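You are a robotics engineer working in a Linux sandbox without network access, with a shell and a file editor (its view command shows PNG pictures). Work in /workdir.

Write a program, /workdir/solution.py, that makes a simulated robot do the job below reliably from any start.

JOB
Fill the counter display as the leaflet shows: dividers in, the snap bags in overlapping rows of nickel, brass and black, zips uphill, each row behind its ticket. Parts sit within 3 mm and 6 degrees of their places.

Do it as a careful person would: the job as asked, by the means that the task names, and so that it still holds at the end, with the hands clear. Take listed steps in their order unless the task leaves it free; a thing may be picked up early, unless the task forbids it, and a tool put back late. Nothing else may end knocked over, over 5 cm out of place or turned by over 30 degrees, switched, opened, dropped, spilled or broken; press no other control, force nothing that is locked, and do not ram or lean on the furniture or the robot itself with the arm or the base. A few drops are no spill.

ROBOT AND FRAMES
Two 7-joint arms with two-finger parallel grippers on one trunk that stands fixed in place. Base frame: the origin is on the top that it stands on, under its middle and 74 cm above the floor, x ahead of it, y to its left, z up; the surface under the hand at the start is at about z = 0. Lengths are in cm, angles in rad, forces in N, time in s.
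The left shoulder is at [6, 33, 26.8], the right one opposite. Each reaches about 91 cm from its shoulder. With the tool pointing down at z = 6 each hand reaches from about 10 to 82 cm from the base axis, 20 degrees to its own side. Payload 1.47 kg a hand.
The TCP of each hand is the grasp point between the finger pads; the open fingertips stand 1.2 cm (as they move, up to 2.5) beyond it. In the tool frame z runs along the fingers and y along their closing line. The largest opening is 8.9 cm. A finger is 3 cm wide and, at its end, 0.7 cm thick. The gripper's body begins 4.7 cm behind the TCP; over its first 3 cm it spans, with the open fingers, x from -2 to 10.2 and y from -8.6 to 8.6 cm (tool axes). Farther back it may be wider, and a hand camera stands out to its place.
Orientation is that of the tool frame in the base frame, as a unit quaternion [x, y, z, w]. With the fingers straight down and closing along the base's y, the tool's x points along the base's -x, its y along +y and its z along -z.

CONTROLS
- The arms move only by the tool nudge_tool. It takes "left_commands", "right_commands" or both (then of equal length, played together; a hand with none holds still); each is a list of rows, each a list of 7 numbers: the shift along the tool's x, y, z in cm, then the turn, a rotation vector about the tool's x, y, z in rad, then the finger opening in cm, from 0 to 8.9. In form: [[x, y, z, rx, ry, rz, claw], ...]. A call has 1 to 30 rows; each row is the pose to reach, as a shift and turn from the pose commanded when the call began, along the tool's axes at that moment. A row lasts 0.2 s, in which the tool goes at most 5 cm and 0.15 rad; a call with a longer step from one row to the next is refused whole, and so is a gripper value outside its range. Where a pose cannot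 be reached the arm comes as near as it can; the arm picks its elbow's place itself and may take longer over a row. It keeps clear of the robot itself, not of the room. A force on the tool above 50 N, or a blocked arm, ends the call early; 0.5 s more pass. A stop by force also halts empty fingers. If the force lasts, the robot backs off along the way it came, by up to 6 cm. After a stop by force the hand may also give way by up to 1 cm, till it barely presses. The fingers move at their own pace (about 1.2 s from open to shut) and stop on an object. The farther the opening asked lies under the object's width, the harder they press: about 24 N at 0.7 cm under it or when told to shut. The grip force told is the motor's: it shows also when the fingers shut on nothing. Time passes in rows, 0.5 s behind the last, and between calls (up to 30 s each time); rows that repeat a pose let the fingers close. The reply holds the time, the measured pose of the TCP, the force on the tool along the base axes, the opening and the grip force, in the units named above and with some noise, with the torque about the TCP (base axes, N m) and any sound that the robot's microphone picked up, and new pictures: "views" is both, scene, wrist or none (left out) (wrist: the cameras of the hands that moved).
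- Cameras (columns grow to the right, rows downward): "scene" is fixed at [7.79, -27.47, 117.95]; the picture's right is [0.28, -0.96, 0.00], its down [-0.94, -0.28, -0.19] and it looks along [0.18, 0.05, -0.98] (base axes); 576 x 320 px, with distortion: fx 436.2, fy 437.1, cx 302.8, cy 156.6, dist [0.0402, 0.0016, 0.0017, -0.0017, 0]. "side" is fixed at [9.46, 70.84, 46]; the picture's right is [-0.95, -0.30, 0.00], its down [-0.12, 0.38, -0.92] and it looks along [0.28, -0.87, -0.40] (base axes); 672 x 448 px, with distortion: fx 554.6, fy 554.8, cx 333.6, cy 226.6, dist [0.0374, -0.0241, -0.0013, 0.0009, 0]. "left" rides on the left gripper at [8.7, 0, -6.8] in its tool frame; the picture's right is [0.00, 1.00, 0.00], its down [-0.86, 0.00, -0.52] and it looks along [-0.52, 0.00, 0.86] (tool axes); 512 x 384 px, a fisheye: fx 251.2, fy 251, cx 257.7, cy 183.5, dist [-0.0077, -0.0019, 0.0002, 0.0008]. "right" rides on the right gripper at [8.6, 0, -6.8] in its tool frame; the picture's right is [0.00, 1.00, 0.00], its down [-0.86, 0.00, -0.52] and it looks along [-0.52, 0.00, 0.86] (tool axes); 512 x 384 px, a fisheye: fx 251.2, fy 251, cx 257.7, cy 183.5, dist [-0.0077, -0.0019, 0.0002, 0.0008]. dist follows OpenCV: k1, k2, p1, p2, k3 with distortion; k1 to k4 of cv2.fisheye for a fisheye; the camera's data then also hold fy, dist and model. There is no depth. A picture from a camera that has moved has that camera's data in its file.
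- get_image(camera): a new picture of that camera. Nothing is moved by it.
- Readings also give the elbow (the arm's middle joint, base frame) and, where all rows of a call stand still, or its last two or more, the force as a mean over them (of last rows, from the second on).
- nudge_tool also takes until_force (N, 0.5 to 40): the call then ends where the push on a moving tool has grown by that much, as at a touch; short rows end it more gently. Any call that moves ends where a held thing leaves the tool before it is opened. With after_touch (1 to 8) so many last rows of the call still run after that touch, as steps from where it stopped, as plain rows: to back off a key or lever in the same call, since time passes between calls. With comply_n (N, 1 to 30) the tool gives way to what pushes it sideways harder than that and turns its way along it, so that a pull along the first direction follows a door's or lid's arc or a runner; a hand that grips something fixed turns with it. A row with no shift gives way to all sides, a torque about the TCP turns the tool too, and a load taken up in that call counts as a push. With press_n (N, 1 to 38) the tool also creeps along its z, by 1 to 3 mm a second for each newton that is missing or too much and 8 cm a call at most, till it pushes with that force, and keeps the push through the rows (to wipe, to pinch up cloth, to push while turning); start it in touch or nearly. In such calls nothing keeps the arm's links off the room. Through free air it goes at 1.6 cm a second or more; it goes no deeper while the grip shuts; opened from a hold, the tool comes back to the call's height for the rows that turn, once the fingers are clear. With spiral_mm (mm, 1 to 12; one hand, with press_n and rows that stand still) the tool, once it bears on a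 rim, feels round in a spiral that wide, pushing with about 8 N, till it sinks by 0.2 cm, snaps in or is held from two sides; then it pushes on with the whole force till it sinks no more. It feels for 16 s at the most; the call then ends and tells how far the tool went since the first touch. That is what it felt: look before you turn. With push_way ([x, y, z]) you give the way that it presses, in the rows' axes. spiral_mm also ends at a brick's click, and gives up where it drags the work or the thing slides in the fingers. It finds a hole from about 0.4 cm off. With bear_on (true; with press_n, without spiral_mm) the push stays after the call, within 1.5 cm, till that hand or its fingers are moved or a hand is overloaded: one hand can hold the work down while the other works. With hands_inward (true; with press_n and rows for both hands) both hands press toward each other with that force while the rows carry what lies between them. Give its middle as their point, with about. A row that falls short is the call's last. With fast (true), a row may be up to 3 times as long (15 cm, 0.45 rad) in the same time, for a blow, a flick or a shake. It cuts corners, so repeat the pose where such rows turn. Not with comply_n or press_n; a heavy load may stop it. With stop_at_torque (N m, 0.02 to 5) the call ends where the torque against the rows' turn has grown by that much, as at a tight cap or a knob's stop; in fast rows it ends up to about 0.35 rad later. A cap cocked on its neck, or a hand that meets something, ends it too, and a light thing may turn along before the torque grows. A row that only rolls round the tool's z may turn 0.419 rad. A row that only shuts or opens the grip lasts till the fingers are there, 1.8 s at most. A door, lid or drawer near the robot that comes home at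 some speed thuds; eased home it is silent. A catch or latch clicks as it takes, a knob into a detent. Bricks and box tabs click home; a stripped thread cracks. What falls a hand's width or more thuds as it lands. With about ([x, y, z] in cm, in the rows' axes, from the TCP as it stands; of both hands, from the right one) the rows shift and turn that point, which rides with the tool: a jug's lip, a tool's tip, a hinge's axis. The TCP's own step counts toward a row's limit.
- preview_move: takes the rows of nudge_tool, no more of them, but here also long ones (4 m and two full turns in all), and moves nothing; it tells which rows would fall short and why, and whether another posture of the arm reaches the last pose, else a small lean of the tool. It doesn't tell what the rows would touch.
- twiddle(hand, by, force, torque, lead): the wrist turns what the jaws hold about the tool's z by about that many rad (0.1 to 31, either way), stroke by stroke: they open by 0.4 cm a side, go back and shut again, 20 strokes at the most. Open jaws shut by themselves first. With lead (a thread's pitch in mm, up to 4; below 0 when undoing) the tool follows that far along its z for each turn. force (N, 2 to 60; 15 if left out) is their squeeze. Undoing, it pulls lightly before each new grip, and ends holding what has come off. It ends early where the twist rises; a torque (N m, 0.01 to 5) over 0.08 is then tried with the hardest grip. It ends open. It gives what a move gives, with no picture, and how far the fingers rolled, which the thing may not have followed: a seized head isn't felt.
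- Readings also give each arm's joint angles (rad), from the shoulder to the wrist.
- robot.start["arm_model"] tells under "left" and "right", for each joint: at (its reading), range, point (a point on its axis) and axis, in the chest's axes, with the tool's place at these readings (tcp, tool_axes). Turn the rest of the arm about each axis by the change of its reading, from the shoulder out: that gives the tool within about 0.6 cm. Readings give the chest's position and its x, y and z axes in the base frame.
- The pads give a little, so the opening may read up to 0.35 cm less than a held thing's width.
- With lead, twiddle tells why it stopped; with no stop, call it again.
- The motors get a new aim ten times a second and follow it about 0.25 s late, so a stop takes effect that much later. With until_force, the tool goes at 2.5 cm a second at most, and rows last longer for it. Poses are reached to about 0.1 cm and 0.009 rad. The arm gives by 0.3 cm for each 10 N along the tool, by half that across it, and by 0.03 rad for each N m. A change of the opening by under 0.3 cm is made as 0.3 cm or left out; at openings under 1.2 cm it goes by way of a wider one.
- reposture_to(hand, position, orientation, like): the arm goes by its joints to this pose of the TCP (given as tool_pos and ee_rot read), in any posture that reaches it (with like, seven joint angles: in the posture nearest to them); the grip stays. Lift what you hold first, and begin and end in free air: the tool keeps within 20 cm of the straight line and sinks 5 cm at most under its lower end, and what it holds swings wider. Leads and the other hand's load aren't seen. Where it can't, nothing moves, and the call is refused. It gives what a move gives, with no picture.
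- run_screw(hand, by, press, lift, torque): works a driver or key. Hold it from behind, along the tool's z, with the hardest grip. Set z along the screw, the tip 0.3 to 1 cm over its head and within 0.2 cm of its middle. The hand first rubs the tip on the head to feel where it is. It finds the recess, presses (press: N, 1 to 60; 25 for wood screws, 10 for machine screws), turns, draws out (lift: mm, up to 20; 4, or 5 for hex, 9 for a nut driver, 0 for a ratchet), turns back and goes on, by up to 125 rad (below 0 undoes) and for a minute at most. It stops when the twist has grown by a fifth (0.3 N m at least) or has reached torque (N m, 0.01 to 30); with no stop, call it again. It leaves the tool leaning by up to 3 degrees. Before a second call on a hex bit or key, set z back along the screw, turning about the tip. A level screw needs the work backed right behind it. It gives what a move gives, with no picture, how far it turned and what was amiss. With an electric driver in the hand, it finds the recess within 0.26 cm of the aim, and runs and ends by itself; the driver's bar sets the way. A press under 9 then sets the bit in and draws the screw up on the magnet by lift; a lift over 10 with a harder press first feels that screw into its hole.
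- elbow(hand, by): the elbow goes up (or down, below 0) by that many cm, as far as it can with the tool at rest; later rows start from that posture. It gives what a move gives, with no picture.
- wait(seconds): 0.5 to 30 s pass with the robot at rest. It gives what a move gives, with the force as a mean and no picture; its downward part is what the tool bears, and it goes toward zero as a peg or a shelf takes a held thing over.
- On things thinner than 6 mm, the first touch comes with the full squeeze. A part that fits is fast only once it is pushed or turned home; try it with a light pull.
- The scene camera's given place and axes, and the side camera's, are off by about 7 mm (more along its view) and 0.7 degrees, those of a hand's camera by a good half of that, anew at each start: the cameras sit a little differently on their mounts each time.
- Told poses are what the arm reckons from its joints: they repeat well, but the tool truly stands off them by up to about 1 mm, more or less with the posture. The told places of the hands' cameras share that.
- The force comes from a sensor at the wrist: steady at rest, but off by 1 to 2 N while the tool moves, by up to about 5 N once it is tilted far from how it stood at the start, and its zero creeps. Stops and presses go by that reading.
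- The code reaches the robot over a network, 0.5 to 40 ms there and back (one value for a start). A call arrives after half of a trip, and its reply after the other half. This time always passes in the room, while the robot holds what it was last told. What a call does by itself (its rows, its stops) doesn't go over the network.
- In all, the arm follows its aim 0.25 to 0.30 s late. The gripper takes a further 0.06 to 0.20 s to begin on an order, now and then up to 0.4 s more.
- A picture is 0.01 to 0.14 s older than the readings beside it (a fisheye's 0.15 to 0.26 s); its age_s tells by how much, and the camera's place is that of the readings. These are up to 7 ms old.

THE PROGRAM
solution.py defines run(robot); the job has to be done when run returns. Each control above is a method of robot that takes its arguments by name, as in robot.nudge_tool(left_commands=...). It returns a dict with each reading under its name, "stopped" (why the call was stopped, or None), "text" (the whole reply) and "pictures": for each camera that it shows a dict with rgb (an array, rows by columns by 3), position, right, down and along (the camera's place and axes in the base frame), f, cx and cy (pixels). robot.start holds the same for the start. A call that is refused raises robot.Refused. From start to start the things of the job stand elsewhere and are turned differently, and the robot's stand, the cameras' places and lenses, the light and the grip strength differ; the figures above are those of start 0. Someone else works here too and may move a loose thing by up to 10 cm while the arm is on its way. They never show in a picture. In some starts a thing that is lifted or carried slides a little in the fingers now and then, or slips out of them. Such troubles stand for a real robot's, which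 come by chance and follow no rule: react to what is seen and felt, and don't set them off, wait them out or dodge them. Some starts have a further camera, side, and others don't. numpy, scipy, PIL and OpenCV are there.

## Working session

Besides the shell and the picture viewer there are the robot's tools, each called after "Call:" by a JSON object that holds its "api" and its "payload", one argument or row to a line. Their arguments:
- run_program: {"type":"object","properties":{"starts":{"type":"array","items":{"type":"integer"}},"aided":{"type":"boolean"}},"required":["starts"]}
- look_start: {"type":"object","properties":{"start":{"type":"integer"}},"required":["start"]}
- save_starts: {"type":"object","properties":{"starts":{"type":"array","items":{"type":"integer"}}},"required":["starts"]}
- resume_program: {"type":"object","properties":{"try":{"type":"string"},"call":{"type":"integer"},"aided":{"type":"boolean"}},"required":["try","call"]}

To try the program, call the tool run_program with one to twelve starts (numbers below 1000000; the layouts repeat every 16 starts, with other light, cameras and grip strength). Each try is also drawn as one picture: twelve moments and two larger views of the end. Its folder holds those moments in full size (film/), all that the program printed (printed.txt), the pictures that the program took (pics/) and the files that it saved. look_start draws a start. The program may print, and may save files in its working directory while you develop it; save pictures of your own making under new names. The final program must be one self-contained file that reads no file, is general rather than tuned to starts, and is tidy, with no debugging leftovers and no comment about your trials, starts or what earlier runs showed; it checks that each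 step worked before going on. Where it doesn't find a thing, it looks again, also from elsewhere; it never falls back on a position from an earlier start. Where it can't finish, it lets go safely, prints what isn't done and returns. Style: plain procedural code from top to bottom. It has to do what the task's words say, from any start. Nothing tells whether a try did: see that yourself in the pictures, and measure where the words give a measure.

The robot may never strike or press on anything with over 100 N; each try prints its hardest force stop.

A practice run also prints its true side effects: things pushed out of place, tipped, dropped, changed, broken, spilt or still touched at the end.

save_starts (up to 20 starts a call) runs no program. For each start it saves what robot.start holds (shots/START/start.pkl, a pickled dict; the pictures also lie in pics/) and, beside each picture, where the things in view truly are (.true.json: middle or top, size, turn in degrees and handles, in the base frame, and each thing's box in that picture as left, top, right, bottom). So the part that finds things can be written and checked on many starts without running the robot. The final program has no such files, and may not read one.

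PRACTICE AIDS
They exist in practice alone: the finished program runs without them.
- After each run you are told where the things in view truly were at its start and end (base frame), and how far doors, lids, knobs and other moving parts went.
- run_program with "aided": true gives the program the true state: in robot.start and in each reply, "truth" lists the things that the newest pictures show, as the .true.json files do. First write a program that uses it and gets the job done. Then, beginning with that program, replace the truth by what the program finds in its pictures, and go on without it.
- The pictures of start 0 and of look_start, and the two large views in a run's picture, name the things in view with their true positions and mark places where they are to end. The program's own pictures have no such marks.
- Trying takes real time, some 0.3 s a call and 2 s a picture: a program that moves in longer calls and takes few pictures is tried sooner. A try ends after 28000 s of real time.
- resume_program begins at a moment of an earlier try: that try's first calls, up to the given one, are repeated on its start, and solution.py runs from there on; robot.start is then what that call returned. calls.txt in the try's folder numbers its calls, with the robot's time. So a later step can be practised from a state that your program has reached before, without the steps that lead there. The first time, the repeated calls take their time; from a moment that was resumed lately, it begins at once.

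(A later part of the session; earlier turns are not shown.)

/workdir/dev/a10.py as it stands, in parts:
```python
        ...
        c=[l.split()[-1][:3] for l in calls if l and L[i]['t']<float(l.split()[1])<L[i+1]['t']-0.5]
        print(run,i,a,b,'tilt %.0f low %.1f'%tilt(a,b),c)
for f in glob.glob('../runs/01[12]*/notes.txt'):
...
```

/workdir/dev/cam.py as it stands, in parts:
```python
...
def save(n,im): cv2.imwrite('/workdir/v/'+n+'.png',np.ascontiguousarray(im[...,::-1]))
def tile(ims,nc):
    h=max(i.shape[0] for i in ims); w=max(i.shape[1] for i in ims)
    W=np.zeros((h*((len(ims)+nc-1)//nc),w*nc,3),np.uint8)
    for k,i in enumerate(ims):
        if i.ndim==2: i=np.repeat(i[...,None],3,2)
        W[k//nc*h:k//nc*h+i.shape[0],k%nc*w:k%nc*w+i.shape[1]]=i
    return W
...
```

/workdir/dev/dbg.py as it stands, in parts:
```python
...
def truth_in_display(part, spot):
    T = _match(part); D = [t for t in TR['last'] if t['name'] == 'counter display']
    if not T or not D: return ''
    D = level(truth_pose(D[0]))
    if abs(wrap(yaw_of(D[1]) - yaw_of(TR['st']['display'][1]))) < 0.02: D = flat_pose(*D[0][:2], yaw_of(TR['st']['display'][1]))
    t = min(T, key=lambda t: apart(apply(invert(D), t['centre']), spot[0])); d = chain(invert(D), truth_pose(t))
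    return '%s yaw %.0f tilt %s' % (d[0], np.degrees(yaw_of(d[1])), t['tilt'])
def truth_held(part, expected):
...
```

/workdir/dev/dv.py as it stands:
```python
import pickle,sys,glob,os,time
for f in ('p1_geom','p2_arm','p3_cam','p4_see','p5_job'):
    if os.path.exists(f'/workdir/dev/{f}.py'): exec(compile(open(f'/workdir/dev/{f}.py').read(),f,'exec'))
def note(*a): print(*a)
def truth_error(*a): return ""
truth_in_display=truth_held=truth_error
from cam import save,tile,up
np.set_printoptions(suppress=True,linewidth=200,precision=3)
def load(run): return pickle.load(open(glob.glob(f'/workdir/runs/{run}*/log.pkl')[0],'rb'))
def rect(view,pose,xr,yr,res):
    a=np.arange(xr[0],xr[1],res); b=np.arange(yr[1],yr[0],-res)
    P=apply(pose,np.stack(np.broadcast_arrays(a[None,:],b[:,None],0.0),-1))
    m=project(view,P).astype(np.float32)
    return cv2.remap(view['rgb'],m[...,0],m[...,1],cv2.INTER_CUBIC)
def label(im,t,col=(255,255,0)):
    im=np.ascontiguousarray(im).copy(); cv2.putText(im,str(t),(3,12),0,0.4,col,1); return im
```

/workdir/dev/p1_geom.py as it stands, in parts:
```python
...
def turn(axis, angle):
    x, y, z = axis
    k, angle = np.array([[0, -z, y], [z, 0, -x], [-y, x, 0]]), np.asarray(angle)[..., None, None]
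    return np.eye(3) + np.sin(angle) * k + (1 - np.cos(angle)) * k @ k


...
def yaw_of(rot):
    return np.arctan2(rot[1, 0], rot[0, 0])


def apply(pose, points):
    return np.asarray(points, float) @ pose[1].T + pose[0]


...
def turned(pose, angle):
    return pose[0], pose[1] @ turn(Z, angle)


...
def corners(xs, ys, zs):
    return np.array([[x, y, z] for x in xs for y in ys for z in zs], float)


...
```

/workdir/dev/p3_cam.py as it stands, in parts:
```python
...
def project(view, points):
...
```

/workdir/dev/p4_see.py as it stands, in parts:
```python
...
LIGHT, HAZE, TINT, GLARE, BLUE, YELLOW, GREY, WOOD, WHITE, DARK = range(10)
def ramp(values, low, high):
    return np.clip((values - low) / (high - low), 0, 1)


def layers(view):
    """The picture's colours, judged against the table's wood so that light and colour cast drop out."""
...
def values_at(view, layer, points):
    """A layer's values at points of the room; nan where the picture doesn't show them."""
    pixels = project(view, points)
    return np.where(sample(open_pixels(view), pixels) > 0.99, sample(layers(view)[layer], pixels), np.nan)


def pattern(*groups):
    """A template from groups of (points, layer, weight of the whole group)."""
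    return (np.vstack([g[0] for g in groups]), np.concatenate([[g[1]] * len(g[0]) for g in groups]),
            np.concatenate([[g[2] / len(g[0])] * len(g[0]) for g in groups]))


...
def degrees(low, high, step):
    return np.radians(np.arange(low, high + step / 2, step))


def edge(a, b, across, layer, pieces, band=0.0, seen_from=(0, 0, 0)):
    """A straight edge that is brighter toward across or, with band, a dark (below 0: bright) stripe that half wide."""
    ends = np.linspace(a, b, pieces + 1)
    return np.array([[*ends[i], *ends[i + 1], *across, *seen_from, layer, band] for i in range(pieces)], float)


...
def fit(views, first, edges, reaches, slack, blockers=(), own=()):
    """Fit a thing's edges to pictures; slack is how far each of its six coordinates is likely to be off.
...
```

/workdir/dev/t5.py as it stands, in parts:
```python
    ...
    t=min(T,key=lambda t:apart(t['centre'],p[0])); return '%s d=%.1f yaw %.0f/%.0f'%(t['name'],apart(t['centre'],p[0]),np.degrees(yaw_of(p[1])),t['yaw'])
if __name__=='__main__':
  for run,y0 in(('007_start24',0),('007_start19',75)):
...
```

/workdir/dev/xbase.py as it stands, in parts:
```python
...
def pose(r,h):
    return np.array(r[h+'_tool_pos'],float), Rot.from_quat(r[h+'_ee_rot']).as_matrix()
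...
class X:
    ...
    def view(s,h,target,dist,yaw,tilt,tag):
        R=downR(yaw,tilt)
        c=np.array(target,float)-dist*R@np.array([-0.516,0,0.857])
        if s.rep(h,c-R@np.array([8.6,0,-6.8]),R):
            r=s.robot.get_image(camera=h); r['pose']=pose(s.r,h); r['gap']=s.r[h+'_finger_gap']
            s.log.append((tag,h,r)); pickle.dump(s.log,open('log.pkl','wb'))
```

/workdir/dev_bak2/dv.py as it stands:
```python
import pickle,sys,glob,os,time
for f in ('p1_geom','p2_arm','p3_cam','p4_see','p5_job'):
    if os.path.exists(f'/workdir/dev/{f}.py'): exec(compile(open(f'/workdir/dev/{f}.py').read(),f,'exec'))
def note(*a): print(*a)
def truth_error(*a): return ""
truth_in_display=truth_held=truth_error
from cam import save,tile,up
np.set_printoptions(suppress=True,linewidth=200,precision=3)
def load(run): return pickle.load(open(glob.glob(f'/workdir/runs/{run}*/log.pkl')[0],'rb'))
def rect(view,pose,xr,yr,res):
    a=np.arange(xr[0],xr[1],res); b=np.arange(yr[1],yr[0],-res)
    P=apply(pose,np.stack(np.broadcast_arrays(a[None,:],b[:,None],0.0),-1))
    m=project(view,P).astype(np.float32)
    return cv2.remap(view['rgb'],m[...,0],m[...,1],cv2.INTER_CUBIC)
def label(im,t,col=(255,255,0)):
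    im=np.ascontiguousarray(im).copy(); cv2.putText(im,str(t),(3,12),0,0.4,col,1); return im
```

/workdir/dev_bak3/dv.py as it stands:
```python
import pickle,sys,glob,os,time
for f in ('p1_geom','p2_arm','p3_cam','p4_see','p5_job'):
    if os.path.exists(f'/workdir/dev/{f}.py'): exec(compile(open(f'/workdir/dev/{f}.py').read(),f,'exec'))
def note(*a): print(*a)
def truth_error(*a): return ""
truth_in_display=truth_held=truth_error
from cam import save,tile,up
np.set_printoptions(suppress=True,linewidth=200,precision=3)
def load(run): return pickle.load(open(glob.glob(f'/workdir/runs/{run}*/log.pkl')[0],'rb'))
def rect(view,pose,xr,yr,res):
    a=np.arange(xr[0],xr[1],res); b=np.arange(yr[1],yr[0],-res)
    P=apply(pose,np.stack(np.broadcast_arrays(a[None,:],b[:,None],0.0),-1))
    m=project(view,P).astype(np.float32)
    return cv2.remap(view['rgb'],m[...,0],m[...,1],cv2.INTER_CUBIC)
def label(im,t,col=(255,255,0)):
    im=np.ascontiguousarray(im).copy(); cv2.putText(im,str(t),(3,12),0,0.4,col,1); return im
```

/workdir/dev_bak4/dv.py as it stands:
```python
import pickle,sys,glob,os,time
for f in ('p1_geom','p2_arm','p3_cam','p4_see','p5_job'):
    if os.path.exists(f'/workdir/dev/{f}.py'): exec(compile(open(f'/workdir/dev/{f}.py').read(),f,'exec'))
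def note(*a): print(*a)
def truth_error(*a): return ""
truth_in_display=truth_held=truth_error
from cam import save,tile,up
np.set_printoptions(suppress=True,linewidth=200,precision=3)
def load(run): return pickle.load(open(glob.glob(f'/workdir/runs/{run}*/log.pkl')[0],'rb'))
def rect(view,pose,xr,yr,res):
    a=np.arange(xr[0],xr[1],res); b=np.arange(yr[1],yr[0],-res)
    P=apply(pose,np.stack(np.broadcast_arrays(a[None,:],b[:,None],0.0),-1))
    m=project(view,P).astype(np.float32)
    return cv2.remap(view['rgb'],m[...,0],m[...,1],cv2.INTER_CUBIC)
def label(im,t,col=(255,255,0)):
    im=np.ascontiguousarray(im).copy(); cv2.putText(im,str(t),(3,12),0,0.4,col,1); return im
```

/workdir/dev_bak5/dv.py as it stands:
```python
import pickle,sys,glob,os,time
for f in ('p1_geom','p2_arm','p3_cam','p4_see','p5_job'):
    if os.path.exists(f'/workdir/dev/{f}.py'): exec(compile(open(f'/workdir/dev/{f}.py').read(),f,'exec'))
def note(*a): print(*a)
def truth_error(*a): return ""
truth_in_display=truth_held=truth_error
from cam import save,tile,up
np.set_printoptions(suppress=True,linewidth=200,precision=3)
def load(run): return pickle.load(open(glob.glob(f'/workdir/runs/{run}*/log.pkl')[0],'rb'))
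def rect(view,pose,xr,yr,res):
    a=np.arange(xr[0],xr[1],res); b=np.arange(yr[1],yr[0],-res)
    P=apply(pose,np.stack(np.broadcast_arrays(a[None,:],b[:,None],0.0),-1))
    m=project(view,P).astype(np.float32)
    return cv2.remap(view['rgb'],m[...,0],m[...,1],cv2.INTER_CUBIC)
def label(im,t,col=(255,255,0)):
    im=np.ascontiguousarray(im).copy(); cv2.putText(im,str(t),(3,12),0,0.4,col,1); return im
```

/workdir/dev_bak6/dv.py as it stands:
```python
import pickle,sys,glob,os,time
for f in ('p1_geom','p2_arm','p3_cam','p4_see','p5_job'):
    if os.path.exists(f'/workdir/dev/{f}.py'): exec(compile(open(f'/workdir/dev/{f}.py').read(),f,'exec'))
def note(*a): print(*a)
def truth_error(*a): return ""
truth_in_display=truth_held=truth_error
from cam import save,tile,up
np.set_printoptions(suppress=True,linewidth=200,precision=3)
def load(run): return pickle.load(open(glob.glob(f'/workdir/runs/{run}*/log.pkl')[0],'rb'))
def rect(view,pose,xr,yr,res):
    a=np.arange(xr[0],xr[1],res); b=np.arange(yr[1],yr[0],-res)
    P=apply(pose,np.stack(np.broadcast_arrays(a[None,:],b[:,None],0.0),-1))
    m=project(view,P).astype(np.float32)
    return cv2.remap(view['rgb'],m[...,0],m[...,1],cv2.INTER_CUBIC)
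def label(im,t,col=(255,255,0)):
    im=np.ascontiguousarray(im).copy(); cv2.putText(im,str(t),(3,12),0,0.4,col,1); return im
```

```bash
cd /workdir/dev && cat > cases.py <<'E'
from dv import *
def cases(pat):
    out=[]
    for d in sorted(glob.glob('/workdir/runs/%s*'%pat)):
        if not os.path.exists(d+'/cases.pkl'): continue
        L=pickle.load(open(d+'/log.pkl','rb')); S=pickle.load(open(d+'/st.pkl','rb'))
        for c in pickle.load(open(d+'/cases.pkl','rb')):
            key='row divider' if c['name']=='divider' else c['name']
            T=[t for t in c['truth'] if t['name']==key]
            if not T: continue
            c['T']=T; c['run']=d.split('/')[-1]; c['V']=[L[i]['view'] for i in c['views']]; c['st']=S; c['display']=L[c['views'][0]]['display']
            c['odd']=[t for t in T if t['tilt']>7 or abs(t['centre'][2]-(2.7 if key=='row divider' else 2.2))>0.15 and abs(t['centre'][2]-2.9)>0.01]
            out.append(c)
    return out
def crop(view,p,half=7,px=250):
    u=project(view,np.array(p,float)); d=np.linalg.norm(view['camera'][0]-p); h=half*251/d
    M=np.array([[2*h/px,0,u[0]-h],[0,2*h/px,u[1]-h]])
    return cv2.warpAffine(view['rgb'],M,(px,px),flags=cv2.INTER_CUBIC|cv2.WARP_INVERSE_MAP)
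E
cat > t41.py <<'E'
from cases import *
C=[c for c in cases('031') if c['odd']]
ims=[]
for k,c in enumerate(C):
    t=c['odd'][0]
    for j in (1,2): ims.append(label(crop(c['V'][j],t['centre']),'%s z%.1f t%d'%(c['run'][9:],t['centre'][2],t['tilt'])))
save('t41',tile(ims,6)); print(len(C))
E
python3 t41.py
```

```text
16
```

View /workdir/v/t41.png

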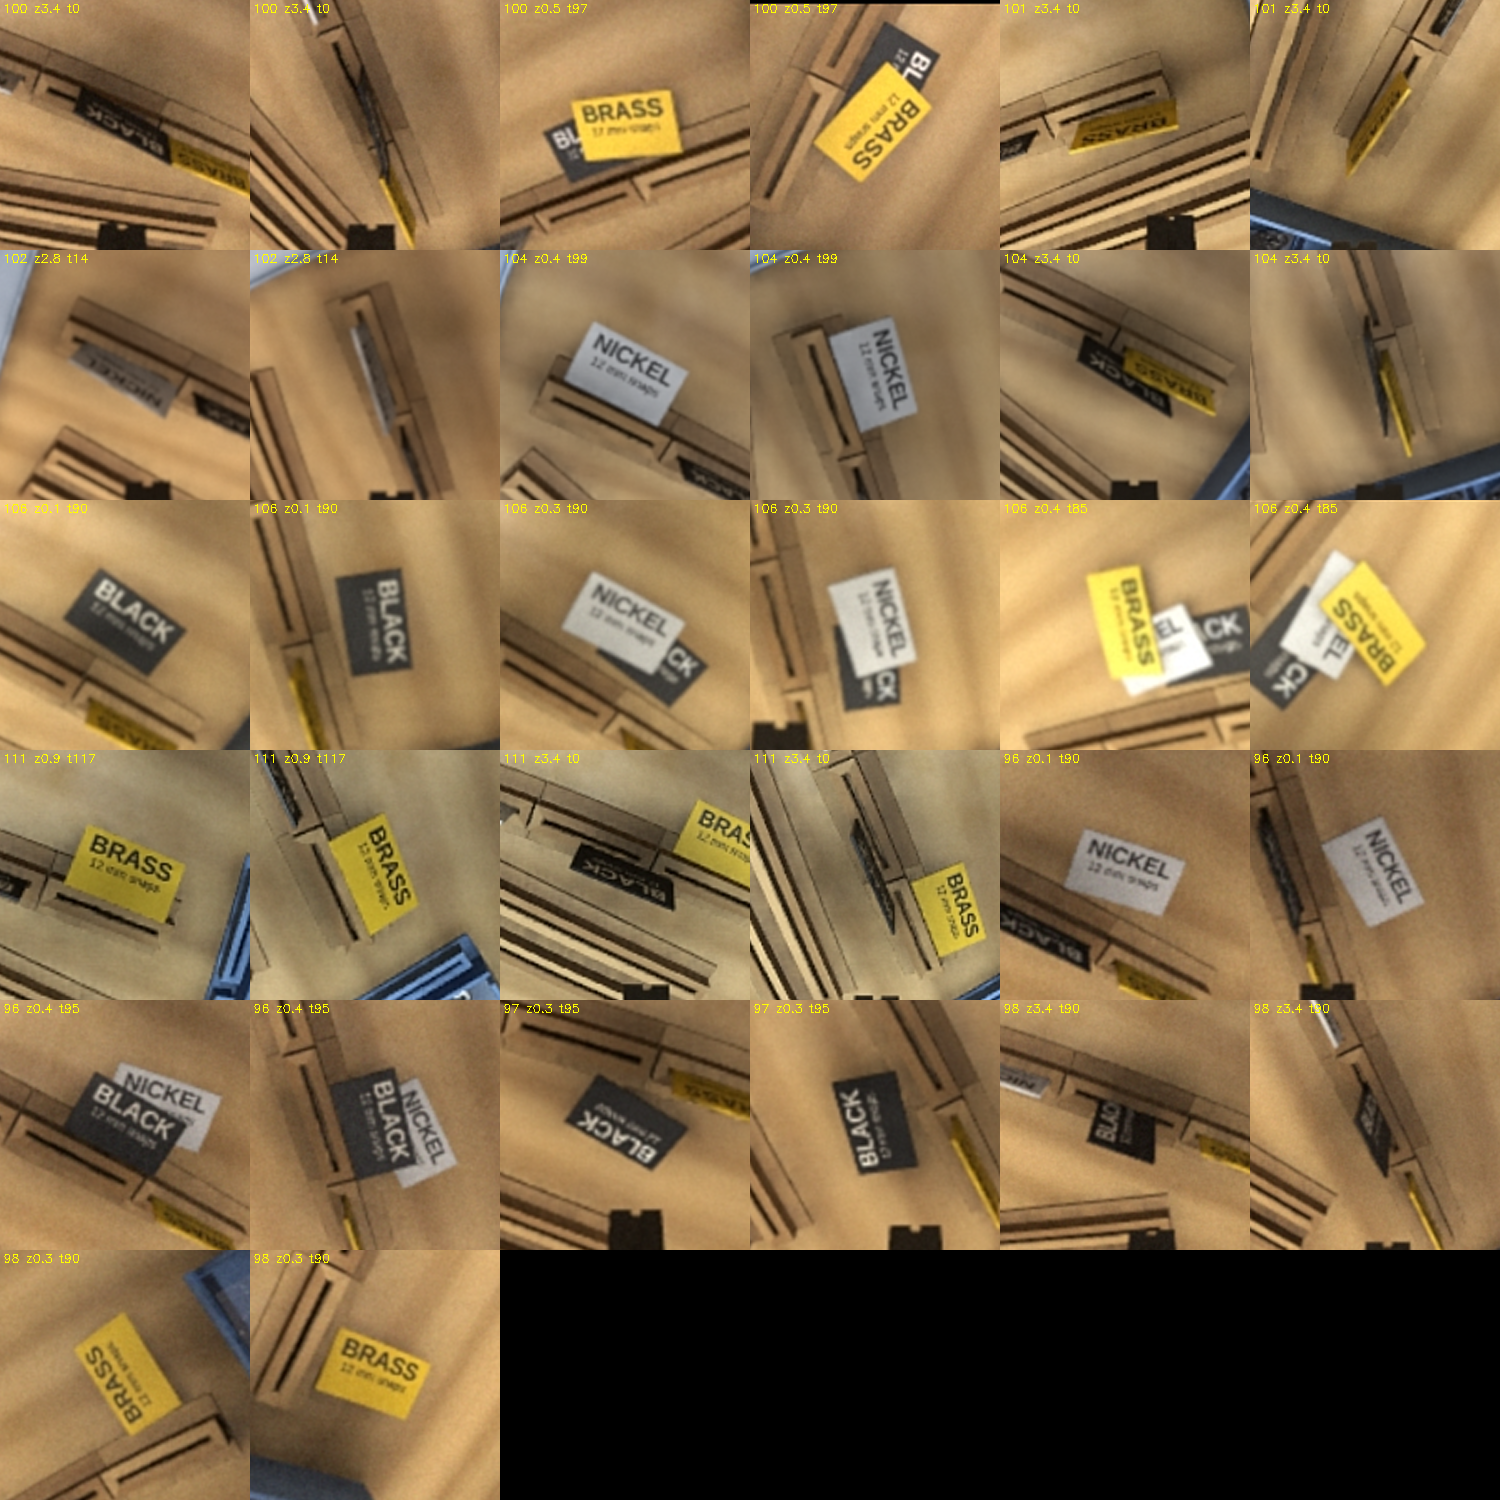

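```bash
cd /workdir/dev && cat > t42.py <<'E'
from cases import *
def rim_pattern(rim, colour):
    starts = np.c_[rim, np.zeros(len(rim))]
    ways = np.roll(starts, -1, 0) - starts
    lengths = np.linalg.norm(ways, axis=1)
    counts = np.ceil(lengths / (lengths.sum() / 22)).astype(int)
    border = np.vstack([s + np.outer((np.arange(n) + 0.5) / n, w) for s, w, n in zip(starts, ways, counts)])
    inward = np.repeat(np.cross(Z, ways) / lengths[:, None], counts, 0)
    return pattern(*[(border + d * inward, colour, 0.5 * np.sign(d)) for d in (-0.8, -0.22, 0.22, 0.8)])
def match(views, template, shifts, rots):
    points, kinds, weights = template
    cloud = points @ rots.transpose(0, 2, 1) + shifts[:, None]
    values = np.array([values_at(view, kinds[0], cloud) for view in views])
    mean = np.nansum(values, 0) / np.maximum(np.isfinite(values).sum(0), 2)
    return mean @ weights + np.minimum(cloud[:, weights > 0, 2].min(1) + 0.1, 0)
def locate(views, template, place, dice, count=4):
    spots = place * [1, 1, 0] + dice.normal(size=(300, 500, 3)) * [8, 8, 0] + dice.uniform(0, 6, (300, 500, 1)) * Z
    colour = np.nan_to_num([values_at(view, template[1][0], spots) for view in views], nan=0.4).mean(0)
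    shifts = dice.choice(spots[colour >= min(0.7, np.quantile(colour, 0.999))], 5000)
    angles = dice.uniform(-np.pi, np.pi, (3, len(shifts)))
    rots = turn(Z, angles[0]) @ turn(X, angles[1]) @ turn(Z, np.pi / 2 * (angles[2] > 2))
    scores = match(views, template, shifts, rots)
    radius = np.abs(template[0]).max(0)
    for keep, size in zip(np.geomspace(500, 24, 70).astype(int), np.geomspace(0.9, 0.07, 70)):
        cells = np.unique((shifts / 3).round(), axis=0, return_inverse=True)[1].ravel()
        rank = np.array([(scores[cells == c] > s).sum() for c, s in zip(cells, scores)]) if len(scores) < 600 else 0
        best = np.argsort(0.01 * rank - scores)[:keep]
        shifts, rots, scores = shifts[best], rots[best], scores[best]
        for _ in range(500 // keep // 4 + 1):
            steps = dice.normal(size=(keep, 6)) * size * (dice.random((keep, 6)) < 0.5)
            tries = shifts + steps[:, :3], rots @ Rotation.from_rotvec(steps[:, 3:] / [radius[1], radius[0], radius[0]]).as_matrix()
            new = match(views, template, *tries)
            better = new > scores
            shifts[better], rots[better], scores[better] = tries[0][better], tries[1][better], new[better]
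    found = []
    for i in np.argsort(-scores):
        if all(np.linalg.norm(shifts[i] - pose[0]) > 1.5 for _, pose in found):
            found.append((scores[i], (shifts[i], rots[i] @ turn(Y, np.pi * (rots[i][2, 2] < 0)))))
    return found[:count]
def ink(views, pose):
    band = corners(np.linspace(-2.3, 2.3, 30), np.linspace(0.65, 1.2, 4), (0,))
    out=[]
    for view in views:
        word, blank = (values_at(view, LIGHT, apply(pose, band * [1, side, 1])) for side in (1, -1))
        way = view['camera'][0] - pose[0]; face = abs(pose[1][:, 2] @ way) / np.linalg.norm(way)
        if np.isfinite(word + blank).all() and face > 0.3: out.append((np.mean(word) / np.mean(blank) - 1, word.std() / word.mean(), blank.std() / blank.mean()))
    return np.median(out, 0) if out else np.zeros(3)
TR = [(-3, -1.8), (3, -1.8), (3, 1.8), (-3, 1.8)]
DR = [(-10, -1.4), (10, -1.4), (10, 1.4), (2.3, 1.4), (1.6, 3.2), (-1.6, 3.2), (-2.3, 1.4), (-10, 1.4)]
if __name__ == '__main__':
  dice = np.random.default_rng(0)
  for c in cases(sys.argv[1]):
    if len(sys.argv) > 2 and not c['odd']: continue
    fin = c['name'].split()[0]; V = c['V'][1:]
    if fin == 'black':
        for v in V: l = layers(v); l[DARK] = np.maximum(l[DARK], l[GREY])
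    T = rim_pattern(DR, WHITE) if fin == 'divider' else rim_pattern(TR, {'nickel': GREY, 'brass': YELLOW, 'black': DARK}[fin])
    t0 = time.time(); F = locate(V, T, c['place'], dice)
    print(c['run'], c['name'], len(V), '%.1fs' % (time.time() - t0), [(t['centre'], t['yaw'], t['tilt']) for t in c['T']])
    for s, p in F[:3]:
        mid = apply(p, [0, 0.9 * (fin == 'divider'), 0]); t = min(c['T'], key=lambda t: np.linalg.norm(mid - t['centre']))
        print('    %.2f' % s, 'err', (mid - t['centre']).round(2), 'tilt %.0f' % np.degrees(np.arccos(p[1][2, 1])), 'yaw %.0f' % np.degrees(yaw_of(p[1])), ink(V, p).round(2) if fin != 'divider' else '')
E
python3 t42.py 031 odd
```

```text
031_start100 black ticket 4 0.7s [([32.2, -45.4, 3.4], -99.0, 0)]
    0.74 err [ 4.73 14.88 -1.48] tilt 7 yaw 0 [0.12 0.01 0.02]
    0.65 err [ 4.63 16.27 -2.96] tilt 88 yaw -2 [0.11 0.01 0.02]
    0.60 err [-14.29  14.57  -1.16] tilt 5 yaw -0 [0.12 0.02 0.02]
031_start100 brass ticket 4 0.8s [([29.8, -42.2, 0.5], 73.0, 97)]
    0.90 err [0.17 0.01 0.09] tilt 92 yaw 75 [-0.15  0.08  0.01]
031_start101 brass ticket 4 0.8s [([34.3, -41.0, 3.4], -98.0, 0)]
    0.77 err [-7.48 20.99 -0.61] tilt 99 yaw 179 [-0.08  0.13  0.11]
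    0.64 err [ 0.15 -0.14  0.2 ] tilt 7 yaw 81 [0.11 0.14 0.04]
    0.62 err [-0.75 21.08  0.45] tilt 80 yaw -91 [0.04 0.12 0.13]
031_start102 nickel ticket 4 0.8s [([32.1, -56.4, 2.8], -96.0, 14)]
    0.62 err [-5.21 25.57 -0.9 ] tilt 92 yaw 1 [0.05 0.01 0.03]
    0.58 err [-0.   -0.03  0.31] tilt 11 yaw -94 [0.18 0.1  0.04]
    0.57 err [ 4.36 20.3   3.33] tilt 148 yaw -23 [-0.06  0.03  0.01]
031_start104 nickel ticket 4 0.8s [([30.8, -55.6, 0.4], -95.0, 99)]
    0.97 err [-0.06  0.06  0.06] tilt 81 yaw -95 [0.12 0.02 0.1 ]
031_start104 black ticket 4 0.6s [([35.4, -42.9, 3.4], -102.0, 0)]
    0.97 err [ -4.77 -12.52  -2.64] tilt 104 yaw 85 [-0.12  0.09  0.02]
031_start106 black ticket 4 0.6s [([29.6, -42.7, 0.1], -103.0, 90)]
    0.93 err [-0.01 -0.01 -0.15] tilt 89 yaw 77 [0.54 0.12 0.04]
    0.61 err [-0.19 -0.51  1.49] tilt 89 yaw -101 [-0.25  0.09  0.16]
031_start106 nickel ticket 4 0.8s [([28.4, -45.3, 0.3], -93.0, 90)]
    0.74 err [ 0.01 -0.06 -0.03] tilt 87 yaw 86 [-0.14  0.07  0.01]
    0.66 err [ 1.1   2.63 -0.08] tilt 89 yaw 74 [0.17 0.12 0.26]
    0.63 err [ 0.07 -0.68  1.39] tilt 87 yaw 86 [-0.09  0.08  0.04]
031_start106 brass ticket 4 0.7s [([26.3, -46.1, 0.4], 162.0, 85)]
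    0.83 err [-0.31 -0.04 -0.18] tilt 90 yaw -20 [-0.14  0.06  0.01]
    0.65 err [0.51 0.43 1.21] tilt 98 yaw 160 [0.12 0.01 0.07]
    0.57 err [ 0.71 26.07  2.48] tilt 95 yaw 171 [-0.09  0.11  0.13]
031_start111 brass ticket 4 0.8s [([31.2, -40.1, 0.9], -90.0, 117)]
    0.85 err [ 0.03  0.02 -0.08] tilt 104 yaw 90 [-0.17  0.13  0.02]
    0.74 err [ 6.56 14.51  2.04] tilt 104 yaw 112 [0.08 0.18 0.17]
031_start111 black ticket 4 0.7s [([34.2, -45.5, 3.4], -92.0, 0)]
    0.58 err [20.88 11.8  -1.36] tilt 167 yaw 87 [-0.03  0.02  0.01]
    0.55 err [ 0.08  0.03 -0.1 ] tilt 1 yaw 89 [0.49 0.23 0.12]
    0.55 err [22.5  11.84 -3.24] tilt 93 yaw 89 [0.01 0.04 0.12]
031_start96 nickel ticket 4 0.9s [([32.9, -44.9, 0.1], -85.0, 90)]
    0.99 err [-0.02  0.    0.02] tilt 90 yaw 95 [-0.13  0.1   0.03]
031_start96 black ticket 4 0.7s [([34.5, -46.4, 0.4], -98.0, 95)]
    0.64 err [-1.67  1.48 -0.21] tilt 86 yaw 94 [0.11 0.1  0.21]
    0.55 err [ 4.14 15.63  1.4 ] tilt 170 yaw 5 [-0.08  0.03  0.02]
    0.53 err [0.07 0.02 0.2 ] tilt 115 yaw 78 [0.54 0.17 0.04]
031_start97 black ticket 4 0.7s [([37.9, -44.2, 0.3], -101.0, 95)]
    0.92 err [-0.06  0.06 -0.12] tilt 96 yaw -101 [0.55 0.17 0.03]
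031_start98 black ticket 4 0.7s [([33.7, -45.0, 3.4], -179.0, 90)]
    0.54 err [-5.53 14.34 -1.42] tilt 178 yaw -173 [-0.11  0.02  0.01]
    0.52 err [ 0.05 -0.01  0.1 ] tilt 89 yaw -154 [0.63 0.16 0.06]
    0.43 err [-5.59 19.42  0.19] tilt 96 yaw -6 [-0.04  0.09  0.12]
031_start98 brass ticket 4 0.9s [([28.3, -37.3, 0.3], 6.0, 90)]
    0.90 err [0.08 0.14 0.11] tilt 85 yaw -176 [-0.12  0.09  0.02]
```

```bash
cd /workdir/dev && cat > t43.py <<'E'
from cases import *
from t42 import TR, DR
def lying2(rim, colour, layer, sign):
    starts = np.c_[rim, np.zeros(len(rim))]
    ways = np.roll(starts, -1, 0) - starts
    lengths = np.linalg.norm(ways, axis=1)
    edges = np.vstack([edge(start + 0.05 * way, start + 0.95 * way, sign * np.cross(Z, way) / length, layer, round(np.sqrt(6 * length)))
                       for start, way, length in zip(starts, ways, lengths)])
    border, inward = (edges[:, :3] + edges[:, 3:6]) / 2, sign * edges[:, 6:9]
    return {'pattern': pattern(*[(border + d * inward, colour, 0.5 * np.sign(d)) for d in (-0.8, -0.22, 0.22, 0.8)]), 'edges': edges}
def match(views, template, shifts, rots):
    points, kinds, weights = template
    cloud = points @ rots.transpose(0, 2, 1) + shifts[:, None]
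    values = np.array([values_at(view, kinds[0], cloud) for view in views])
    mean = np.nansum(values, 0) / np.maximum(np.isfinite(values).sum(0), 2)
    return mean @ weights + np.minimum(cloud[:, weights > 0, 2].min(1) + 0.1, 0)
def locate(views, template, place, dice):
    spots = place * [1, 1, 0] + dice.normal(size=(400, 500, 3)) * [7, 7, 0] + dice.uniform(0, 6, (400, 500, 1)) * Z
    colour = np.nan_to_num([values_at(view, template[1][0], spots) for view in views], nan=0.4).mean(0)
    shifts = dice.choice(spots[colour >= min(0.6, np.quantile(colour, 0.999))], 12000)
    yaw, roll, spin = dice.uniform(-np.pi, np.pi, (3, len(shifts)))
    rots = turn(Z, yaw) @ turn(X, roll) @ turn(Z, np.pi / 2 * (spin > 2))
    scores, arms = match(views, template, shifts, rots), np.abs(template[0]).max(0)[[1, 0, 0]]
    for keep, size in zip(np.geomspace(900, 100, 120).astype(int), np.geomspace(0.9, 0.07, 120)):
        order = np.argsort(-scores)[:4 * keep]
        crowd = np.tril(cdist(shifts[order], shifts[order]) < 1.5).sum(1)
        best = order[np.argsort(0.06 * np.log(crowd) - scores[order])[:keep]]
        shifts, rots, scores = shifts[best], rots[best], scores[best]
        steps = dice.normal(size=(keep, 6)) * size * (dice.random((keep, 6)) < 0.5)
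        tries = shifts + steps[:, :3], rots @ Rotation.from_rotvec(steps[:, 3:] / arms).as_matrix()
        new = match(views, template, *tries)
        better = new > scores
        shifts[better], rots[better], scores[better] = tries[0][better], tries[1][better], new[better]
    found = []
    for i in np.argsort(-scores):
        if all(np.linalg.norm(shifts[i] - pose[0]) > 1.5 for _, pose in found):
            found.append((scores[i], (shifts[i], rots[i] @ turn(Y, np.pi * (rots[i][2, 2] < 0)))))
    return found
from scipy.spatial.distance import cdist
def ink(views, pose):
    band = corners(np.linspace(-2.3, 2.3, 30), np.linspace(0.65, 1.2, 4), (0,))
    out=[]
    for view in views:
        word, blank = (values_at(view, LIGHT, apply(pose, band * [1, side, 1])) for side in (1, -1))
        way = view['camera'][0] - pose[0]; face = abs(pose[1][:, 2] @ way) / np.linalg.norm(way)
        if np.isfinite(word + blank).all() and face > 0.3: out.append((np.mean(word) / np.mean(blank) - 1, word.std() / word.mean(), blank.std() / blank.mean()))
    return np.median(out, 0) if out else np.zeros(3)
SH = {'divider': lying2(DR, WHITE, LIGHT, 1), 'nickel': lying2(TR, GREY, TINT, 1), 'brass': lying2(TR, YELLOW, HAZE, -1), 'black': lying2(TR, DARK, LIGHT, -1)}
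def one(c):
    dice = np.random.default_rng(0)
    fin = c['name'].split()[0]; V = c['V'][1:]; S = SH[fin]
    if fin == 'black':
        for v in V: l = layers(v); l[DARK] = np.maximum(l[DARK] * (1 - l[BLUE]), l[GREY] * ramp(ndimage.grey_opening(l[LIGHT], 5), 0.7, 0.55))
    t0 = time.time(); F = locate(V, S['pattern'], c['place'], dice)
    out = ['%s %s %d %.1fs %s' % (c['run'], c['name'], len(V), time.time() - t0, [(t['centre'], t['yaw'], t['tilt']) for t in c['T']])]
    for k, (s, p) in enumerate(F[:8]):
        if s < 0.35: continue
        if fin != 'divider':
            p = max((p, turned(p, np.pi)), key=lambda p: ink(V, p)[1])
        q, share, count = fit(V, p, S['edges'], (4, 3, 2), (0.3, 0.3, 0.3, 0.15, 0.08, 0.08))
        def err(p):
            mid = apply(p, [0, 0.9 * (fin == 'divider'), 0]); t = min(c['T'], key=lambda t: np.linalg.norm(mid - t['centre']))
            return np.linalg.norm(mid - t['centre']), 'err %s tilt %.0f yaw %.0f' % ((mid - t['centre']).round(2), np.degrees(np.arccos(p[1][2, 1])), np.degrees(yaw_of(p[1])))
        I = ink(V, q).round(2)
        if err(p)[0] < 0.8: out.append('  * #%d %.2f %s | %.2f %d %s %s' % (k, s, err(p)[1], share, count, err(q)[1], I))
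        elif share > 0.45: out.append('    #%d %.2f d=%.1f | %.2f %d %s' % (k, s, err(p)[0], share, count, I))
    return '\n'.join(out)
if __name__ == '__main__':
    import multiprocessing as mp
    C = [c for c in cases(sys.argv[1]) if len(sys.argv) <= 2 or c['odd']]
    for r in mp.Pool(4).imap(one, C): print(r)
E
nproc; OMP_NUM_THREADS=1 python3 t43.py 031 odd | cut -c1-200;  OMP_NUM_THREADS=1 python3 t43.py 030 odd | cut -c1-200
```

```text
2
031_start100 black ticket 4 4.4s [([32.2, -45.4, 3.4], -99.0, 0)]
    #0 0.73 d=15.7 | 0.62 34 [-0.11  0.02  0.01]
    #1 0.64 d=16.9 | 0.55 29 [-0.1   0.03  0.01]
    #2 0.63 d=23.7 | 0.46 29 [-0.03  0.12  0.09]
    #3 0.61 d=20.5 | 0.59 41 [-0.11  0.03  0.02]
    #4 0.60 d=32.0 | 0.65 30 [-0.21  0.16  0.08]
    #5 0.58 d=14.9 | 0.66 37 [-0.11  0.02  0.01]
    #7 0.52 d=20.7 | 0.46 22 [-0.11  0.14  0.12]
031_start100 brass ticket 4 3.7s [([29.8, -42.2, 0.5], 73.0, 97)]
  * #0 0.91 err [ 0.18 -0.01  0.07] tilt 90 yaw 74 | 0.70 55 err [ 0.23 -0.01  0.13] tilt 87 yaw 74 [-0.15  0.08  0.01]
    #1 0.69 d=29.1 | 0.50 26 [0.02 0.12 0.11]
    #2 0.65 d=23.1 | 0.52 34 [0.07 0.18 0.16]
    #3 0.62 d=16.6 | 0.52 34 [0.06 0.16 0.14]
    #4 0.58 d=17.1 | 0.56 35 [0.05 0.19 0.16]
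031_start101 brass ticket 4 4.6s [([34.3, -41.0, 3.4], -98.0, 0)]
    #0 0.80 d=22.2 | 0.52 29 [0.1  0.12 0.14]
    #1 0.66 d=21.8 | 0.53 31 [-0.03  0.15  0.14]
    #2 0.65 d=20.9 | 0.54 25 [0.05 0.11 0.13]
  * #3 0.65 err [ 0.24 -0.17  0.39] tilt 10 yaw 81 | 0.69 49 err [ 0.05 -0.09  0.01] tilt 3 yaw 80 [-0.01  0.11  0.05]
    #4 0.64 d=23.3 | 0.49 27 [-0.07  0.13  0.11]
    #5 0.60 d=1.1 | 0.65 47 [0.09 0.12 0.05]
    #7 0.55 d=20.8 | 0.51 27 [0.09 0.19 0.17]
031_start102 nickel ticket 4 3.8s [([32.1, -56.4, 2.8], -96.0, 14)]
    #0 0.65 d=27.3 | 0.57 25 [-0.21  0.02  0.1 ]
    #1 0.62 d=28.8 | 0.48 21 [-0.25  0.02  0.09]
  * #3 0.57 err [-0.01 -0.05  0.34] tilt 13 yaw -93 | 0.65 39 err [ 0.01 -0.01  0.25] tilt 12 yaw -94 [0.14 0.1  0.04]
    #6 0.56 d=21.8 | 0.49 22 [-0.23  0.01  0.08]
031_start104 nickel ticket 4 3.6s [([30.8, -55.6, 0.4], -95.0, 99)]
  * #0 0.97 err [-0.05  0.05  0.06] tilt 99 yaw 85 | 0.74 65 err [-0.05 -0.03  0.21] tilt 100 yaw 85 [-0.1   0.1   0.02]
031_start104 black ticket 4 4.2s [([35.4, -42.9, 3.4], -102.0, 0)]
    #1 0.54 d=14.3 | 0.62 55 [0.04 0.11 0.09]
    #2 0.53 d=16.3 | 0.58 31 [-0.09  0.12  0.12]
    #4 0.47 d=18.2 | 0.47 25 [0.14 0.12 0.07]
    #7 0.43 d=10.7 | 0.68 48 [-0.1   0.02  0.01]
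031_start106 black ticket 4 3.2s [([29.6, -42.7, 0.1], -103.0, 90)]
  * #0 0.85 err [-0.01 -0.03 -0.14] tilt 90 yaw 76 | 1.00 88 err [-0.03 -0.   -0.15] tilt 88 yaw 77 [0.54 0.12 0.04]
    #1 0.57 d=13.8 | 0.48 39 [-0.07  0.1   0.1 ]
    #3 0.54 d=17.4 | 0.46 34 [-0.04  0.08  0.08]
    #6 0.46 d=10.0 | 0.59 36 [-0.07  0.02  0.02]
031_start106 nickel ticket 4 3.6s [([28.4, -45.3, 0.3], -93.0, 90)]
  * #0 0.73 err [ 0.03 -0.14  0.1 ] tilt 86 yaw 87 | 0.54 46 err [-0.08 -0.13  0.15] tilt 91 yaw 86 [-0.14  0.08  0.01]
    #1 0.65 d=2.8 | 0.57 50 [-0.16  0.24  0.11]
    #2 0.60 d=12.8 | 0.50 30 [-0.28  0.02  0.14]
031_start106 brass ticket 4 4.1s [([26.3, -46.1, 0.4], 162.0, 85)]
  * #0 0.85 err [-0.27 -0.01 -0.13] tilt 89 yaw -20 | 0.71 48 err [-0.02 -0.04  0.03] tilt 94 yaw -21 [-0.14  0.06  0.01]
    #1 0.60 d=26.1 | 0.55 36 [0.09 0.13 0.13]
    #2 0.60 d=2.0 | 0.52 34 [-0.13  0.07  0.01]
    #3 0.59 d=27.3 | 0.57 25 [0.06 0.12 0.11]
    #4 0.57 d=2.3 | 0.52 34 [-0.09  0.07  0.02]
    #7 0.54 d=26.0 | 0.49 37 [-0.01  0.14  0.13]
031_start111 brass ticket 4 3.9s [([31.2, -40.1, 0.9], -90.0, 117)]
  * #0 0.86 err [ 0.01  0.04 -0.04] tilt 107 yaw 89 | 0.92 81 err [-0.07 -0.01 -0.1 ] tilt 112 yaw 90 [-0.18  0.13  0.01]
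    #1 0.73 d=16.0 | 0.57 33 [-0.02  0.19  0.18]
031_start111 black ticket 4 3.6s [([34.2, -45.5, 3.4], -92.0, 0)]
    #0 0.57 d=24.9 | 0.73 27 [0.06 0.14 0.13]
  * #1 0.56 err [ 0.05 -0.03 -0.06] tilt 1 yaw 89 | 0.90 56 err [ 0.03 -0.   -0.11] tilt 1 yaw 89 [0.52 0.23 0.12]
    #2 0.49 d=23.4 | 0.60 18 [-0.04  0.15  0.16]
    #3 0.49 d=23.4 | 0.59 23 [0.06 0.13 0.11]
    #4 0.48 d=16.8 | 0.47 41 [-0.11  0.19  0.18]
    #5 0.47 d=25.6 | 0.45 19 [0.04 0.15 0.1 ]
    #6 0.46 d=18.0 | 0.57 50 [0.   0.2  0.17]
    #7 0.44 d=17.5 | 0.52 46 [0.03 0.18 0.19]
031_start96 nickel ticket 4 3.9s [([32.9, -44.9, 0.1], -85.0, 90)]
  * #0 0.99 err [-0.02 -0.   -0.02] tilt 89 yaw 95 | 0.84 74 err [-0.02 -0.07  0.08] tilt 89 yaw 95 [-0.13  0.1   0.03]
031_start96 black ticket 4 3.2s [([34.5, -46.4, 0.4], -98.0, 95)]
  * #0 0.72 err [-0.12  0.03  0.2 ] tilt 103 yaw 83 | 0.73 64 err [ 0.    0.04 -0.01] tilt 94 yaw 83 [0.63 0.16 0.03]
    #1 0.63 d=16.3 | 0.69 40 [-0.09  0.03  0.02]
    #2 0.59 d=21.6 | 0.55 39 [0.02 0.15 0.11]
    #4 0.55 d=17.4 | 0.47 27 [-0.14  0.03  0.05]
    #5 0.50 d=2.2 | 0.45 40 [0.35 0.18 0.11]
    #6 0.50 d=19.9 | 0.48 38 [-0.1   0.09  0.1 ]
031_start97 black ticket 4 3.6s [([37.9, -44.2, 0.3], -101.0, 95)]
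  * #0 0.89 err [-0.03  0.05 -0.14] tilt 94 yaw -101 | 0.98 86 err [-0.    0.06 -0.1 ] tilt 94 yaw -101 [0.56 0.17 0.03]
031_start98 black ticket 4 3.6s [([33.7, -45.0, 3.4], -179.0, 90)]
    #0 0.57 d=20.8 | 0.51 37 [0.05 0.09 0.07]
    #1 0.56 d=15.3 | 0.61 54 [-0.11  0.02  0.02]
    #2 0.55 d=19.8 | 0.56 39 [-0.04  0.11  0.11]
    #3 0.54 d=25.9 | 0.59 34 [0.05 0.15 0.14]
  * #5 0.52 err [0.05 0.   0.09] tilt 90 yaw -175 | 0.87 58 err [-0.02 -0.    0.01] tilt 90 yaw -171 [0.62 0.15 0.08]
    #6 0.52 d=31.8 | 0.64 27 [0.29 0.11 0.19]
    #7 0.49 d=21.3 | 0.47 34 [0.01 0.15 0.15]
031_start98 brass ticket 4 3.1s [([28.3, -37.3, 0.3], 6.0, 90)]
  * #0 0.90 err [0.06 0.13 0.04] tilt 85 yaw -175 | 0.80 66 err [ 0.09 -0.03 -0.06] tilt 87 yaw -174 [-0.13  0.08  0.02]
    #3 0.56 d=16.1 | 0.49 41 [-0.    0.13  0.13]
030_start54 divider 4 7.9s [([42.9, -48.2, 2.7], -12.0, 4), ([40.7, -41.3, 0.4], 168.0, 96)]
  * #0 0.96 err [ 0.02 -0.03  0.11] tilt 95 yaw 79 | 0.94 157 err [ 0.02 -0.04  0.12] tilt 96 yaw 79 [0.08 0.01 0.03]
    #1 0.59 d=1.5 | 0.94 157 [0.08 0.01 0.03]
    #2 0.57 d=1.6 | 0.67 113 [0.07 0.01 0.03]
    #3 0.51 d=15.3 | 0.48 56 [-0.22  0.23  0.02]
    #4 0.48 d=2.2 | 0.58 95 [0.07 0.02 0.03]
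    #7 0.42 d=3.9 | 0.46 71 [-0.05  0.04  0.02]
030_start56 divider 4 6.5s [([43.3, -49.6, 2.7], -23.0, 0), ([41.2, -40.8, 2.1], -107.0, 90)]
  * #0 0.95 err [-0.09  0.06  0.06] tilt 90 yaw 72 | 0.81 131 err [-0.1   0.04  0.1 ] tilt 89 yaw 72 [0.01 0.01 0.03]
    #1 0.60 d=1.3 | 0.80 130 [0.01 0.01 0.03]
    #2 0.50 d=1.8 | 0.54 89 [0.03 0.01 0.02]
    #3 0.46 d=2.5 | 0.80 128 [0.01 0.01 0.03]
030_start56 divider 4 4.1s [([43.4, -49.8, 2.7], -23.0, 6), ([41.2, -40.8, 2.1], -108.0, 90)]
  * #0 0.93 err [-0.1   0.04  0.1 ] tilt 89 yaw 72 | 0.82 123 err [-0.1   0.02  0.06] tilt 90 yaw 72 [0.01 0.02 0.02]
    #1 0.58 d=1.7 | 0.83 124 [0.01 0.02 0.02]
    #2 0.53 d=1.5 | 0.58 90 [0.02 0.01 0.02]
    #4 0.44 d=2.5 | 0.66 92 [-0.02  0.03  0.02]
030_start60 divider 4 8.6s [([41.7, -49.3, 2.7], -7.0, 6), ([43.5, -45.0, 2.1], -7.0, 43)]
  * #0 0.70 err [-0.14  0.1   0.04] tilt 44 yaw 83 | 0.69 111 err [-0.12  0.18 -0.05] tilt 46 yaw 83 [0.23 0.02 0.05]
  * #1 0.47 err [0.   0.16 0.62] tilt 108 yaw 83 | 0.53 87 err [-0.04  0.12  0.09] tilt 77 yaw 83 [0.12 0.02 0.07]
  * #2 0.41 err [-0.03  0.24  0.01] tilt 71 yaw 83 | 0.44 67 err [0.12 0.19 0.17] tilt 68 yaw 83 [-0.12  0.12  0.05]
  * #4 0.35 err [-0.21 -0.14  0.68] tilt 141 yaw 82 | 0.44 43 err [-0.13  0.    0.74] tilt 153 yaw 83 [0.23 0.12 0.11]
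030_start64 divider 4 8.2s [([46.9, -43.9, 1.0], 158.0, 106), ([52.8, -48.3, 2.7], -22.0, 6)]
  * #0 0.97 err [ 0.02  0.02 -0.02] tilt 102 yaw 55 | 0.85 135 err [-0.02 -0.06 -0.01] tilt 100 yaw 55 [0.02 0.01 0.02]
    #1 0.58 d=1.7 | 0.59 92 [0.02 0.01 0.03]
    #2 0.57 d=1.8 | 0.64 103 [0.01 0.01 0.02]
    #3 0.44 d=2.8 | 0.83 132 [0.02 0.01 0.02]
030_start65 divider 4 6.5s [([42.4, -49.3, 0.4], 177.0, 96), ([49.5, -50.8, 2.7], -3.0, 0)]
  * #0 0.99 err [-0.12 -0.01  0.02] tilt 96 yaw 87 | 0.87 143 err [-0.12  0.08  0.01] tilt 94 yaw 87 [0.06 0.01 0.03]
    #1 0.62 d=1.4 | 0.87 143 [0.06 0.01 0.03]
    #2 0.58 d=1.7 | 0.59 98 [0.07 0.01 0.03]
    #3 0.49 d=2.4 | 0.55 92 [-0.06  0.03  0.02]
030_start65 divider 4 7.4s [([42.4, -49.3, 0.4], 177.0, 96), ([49.5, -50.9, 2.7], -3.0, 0)]
  * #0 0.99 err [-0.13  0.04  0.13] tilt 94 yaw 87 | 0.92 146 err [-0.15 -0.    0.04] tilt 95 yaw 87 [0.09 0.01 0.03]
    #1 0.58 d=1.7 | 0.66 104 [0.09 0.01 0.03]
    #2 0.49 d=2.4 | 0.52 85 [-0.09  0.03  0.01]
    #4 0.42 d=21.2 | 0.50 48 [0.16 0.02 0.05]
030_start71 divider 4 7.6s [([35.8, -43.9, 1.2], 0.0, 71), ([42.6, -47.9, 2.7], 0.0, 0)]
  * #0 0.98 err [-0.07  0.04  0.22] tilt 72 yaw 90 | 0.81 134 err [ 0.01 -0.    0.15] tilt 73 yaw 90 [0.12 0.02 0.05]
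    #1 0.53 d=1.6 | 0.55 90 [0.13 0.02 0.05]
    #2 0.51 d=15.1 | 0.57 64 [0.02 0.05 0.02]
    #5 0.45 d=2.8 | 0.50 83 [-0.08  0.04  0.02]
030_start74 divider 4 4.9s [([36.8, -46.5, 0.5], 23.0, 87), ([44.8, -48.8, 2.7], -7.0, 0)]
  * #0 0.99 err [0.03 0.05 0.15] tilt 85 yaw 88 | 0.93 155 err [0.04 0.03 0.18] tilt 86 yaw 88 [0.02 0.01 0.03]
    #1 0.58 d=1.7 | 0.68 115 [0.02 0.01 0.03]
    #2 0.58 d=1.6 | 0.66 109 [0.02 0.01 0.03]
030_start74 divider 4 4.7s [([36.7, -46.5, 0.5], 18.0, 86), ([37.2, -45.2, 0.8], 18.0, 86)]
  * #0 0.72 err [-0.04 -0.    0.15] tilt 83 yaw 89 | 0.59 95 err [-0.05 -0.02  0.17] tilt 85 yaw 89 [-0.02  0.03  0.02]
  * #1 0.68 err [0.03 0.08 0.29] tilt 80 yaw 88 | 0.75 123 err [0.05 0.08 0.1 ] tilt 84 yaw 88 [0.02 0.01 0.02]
```

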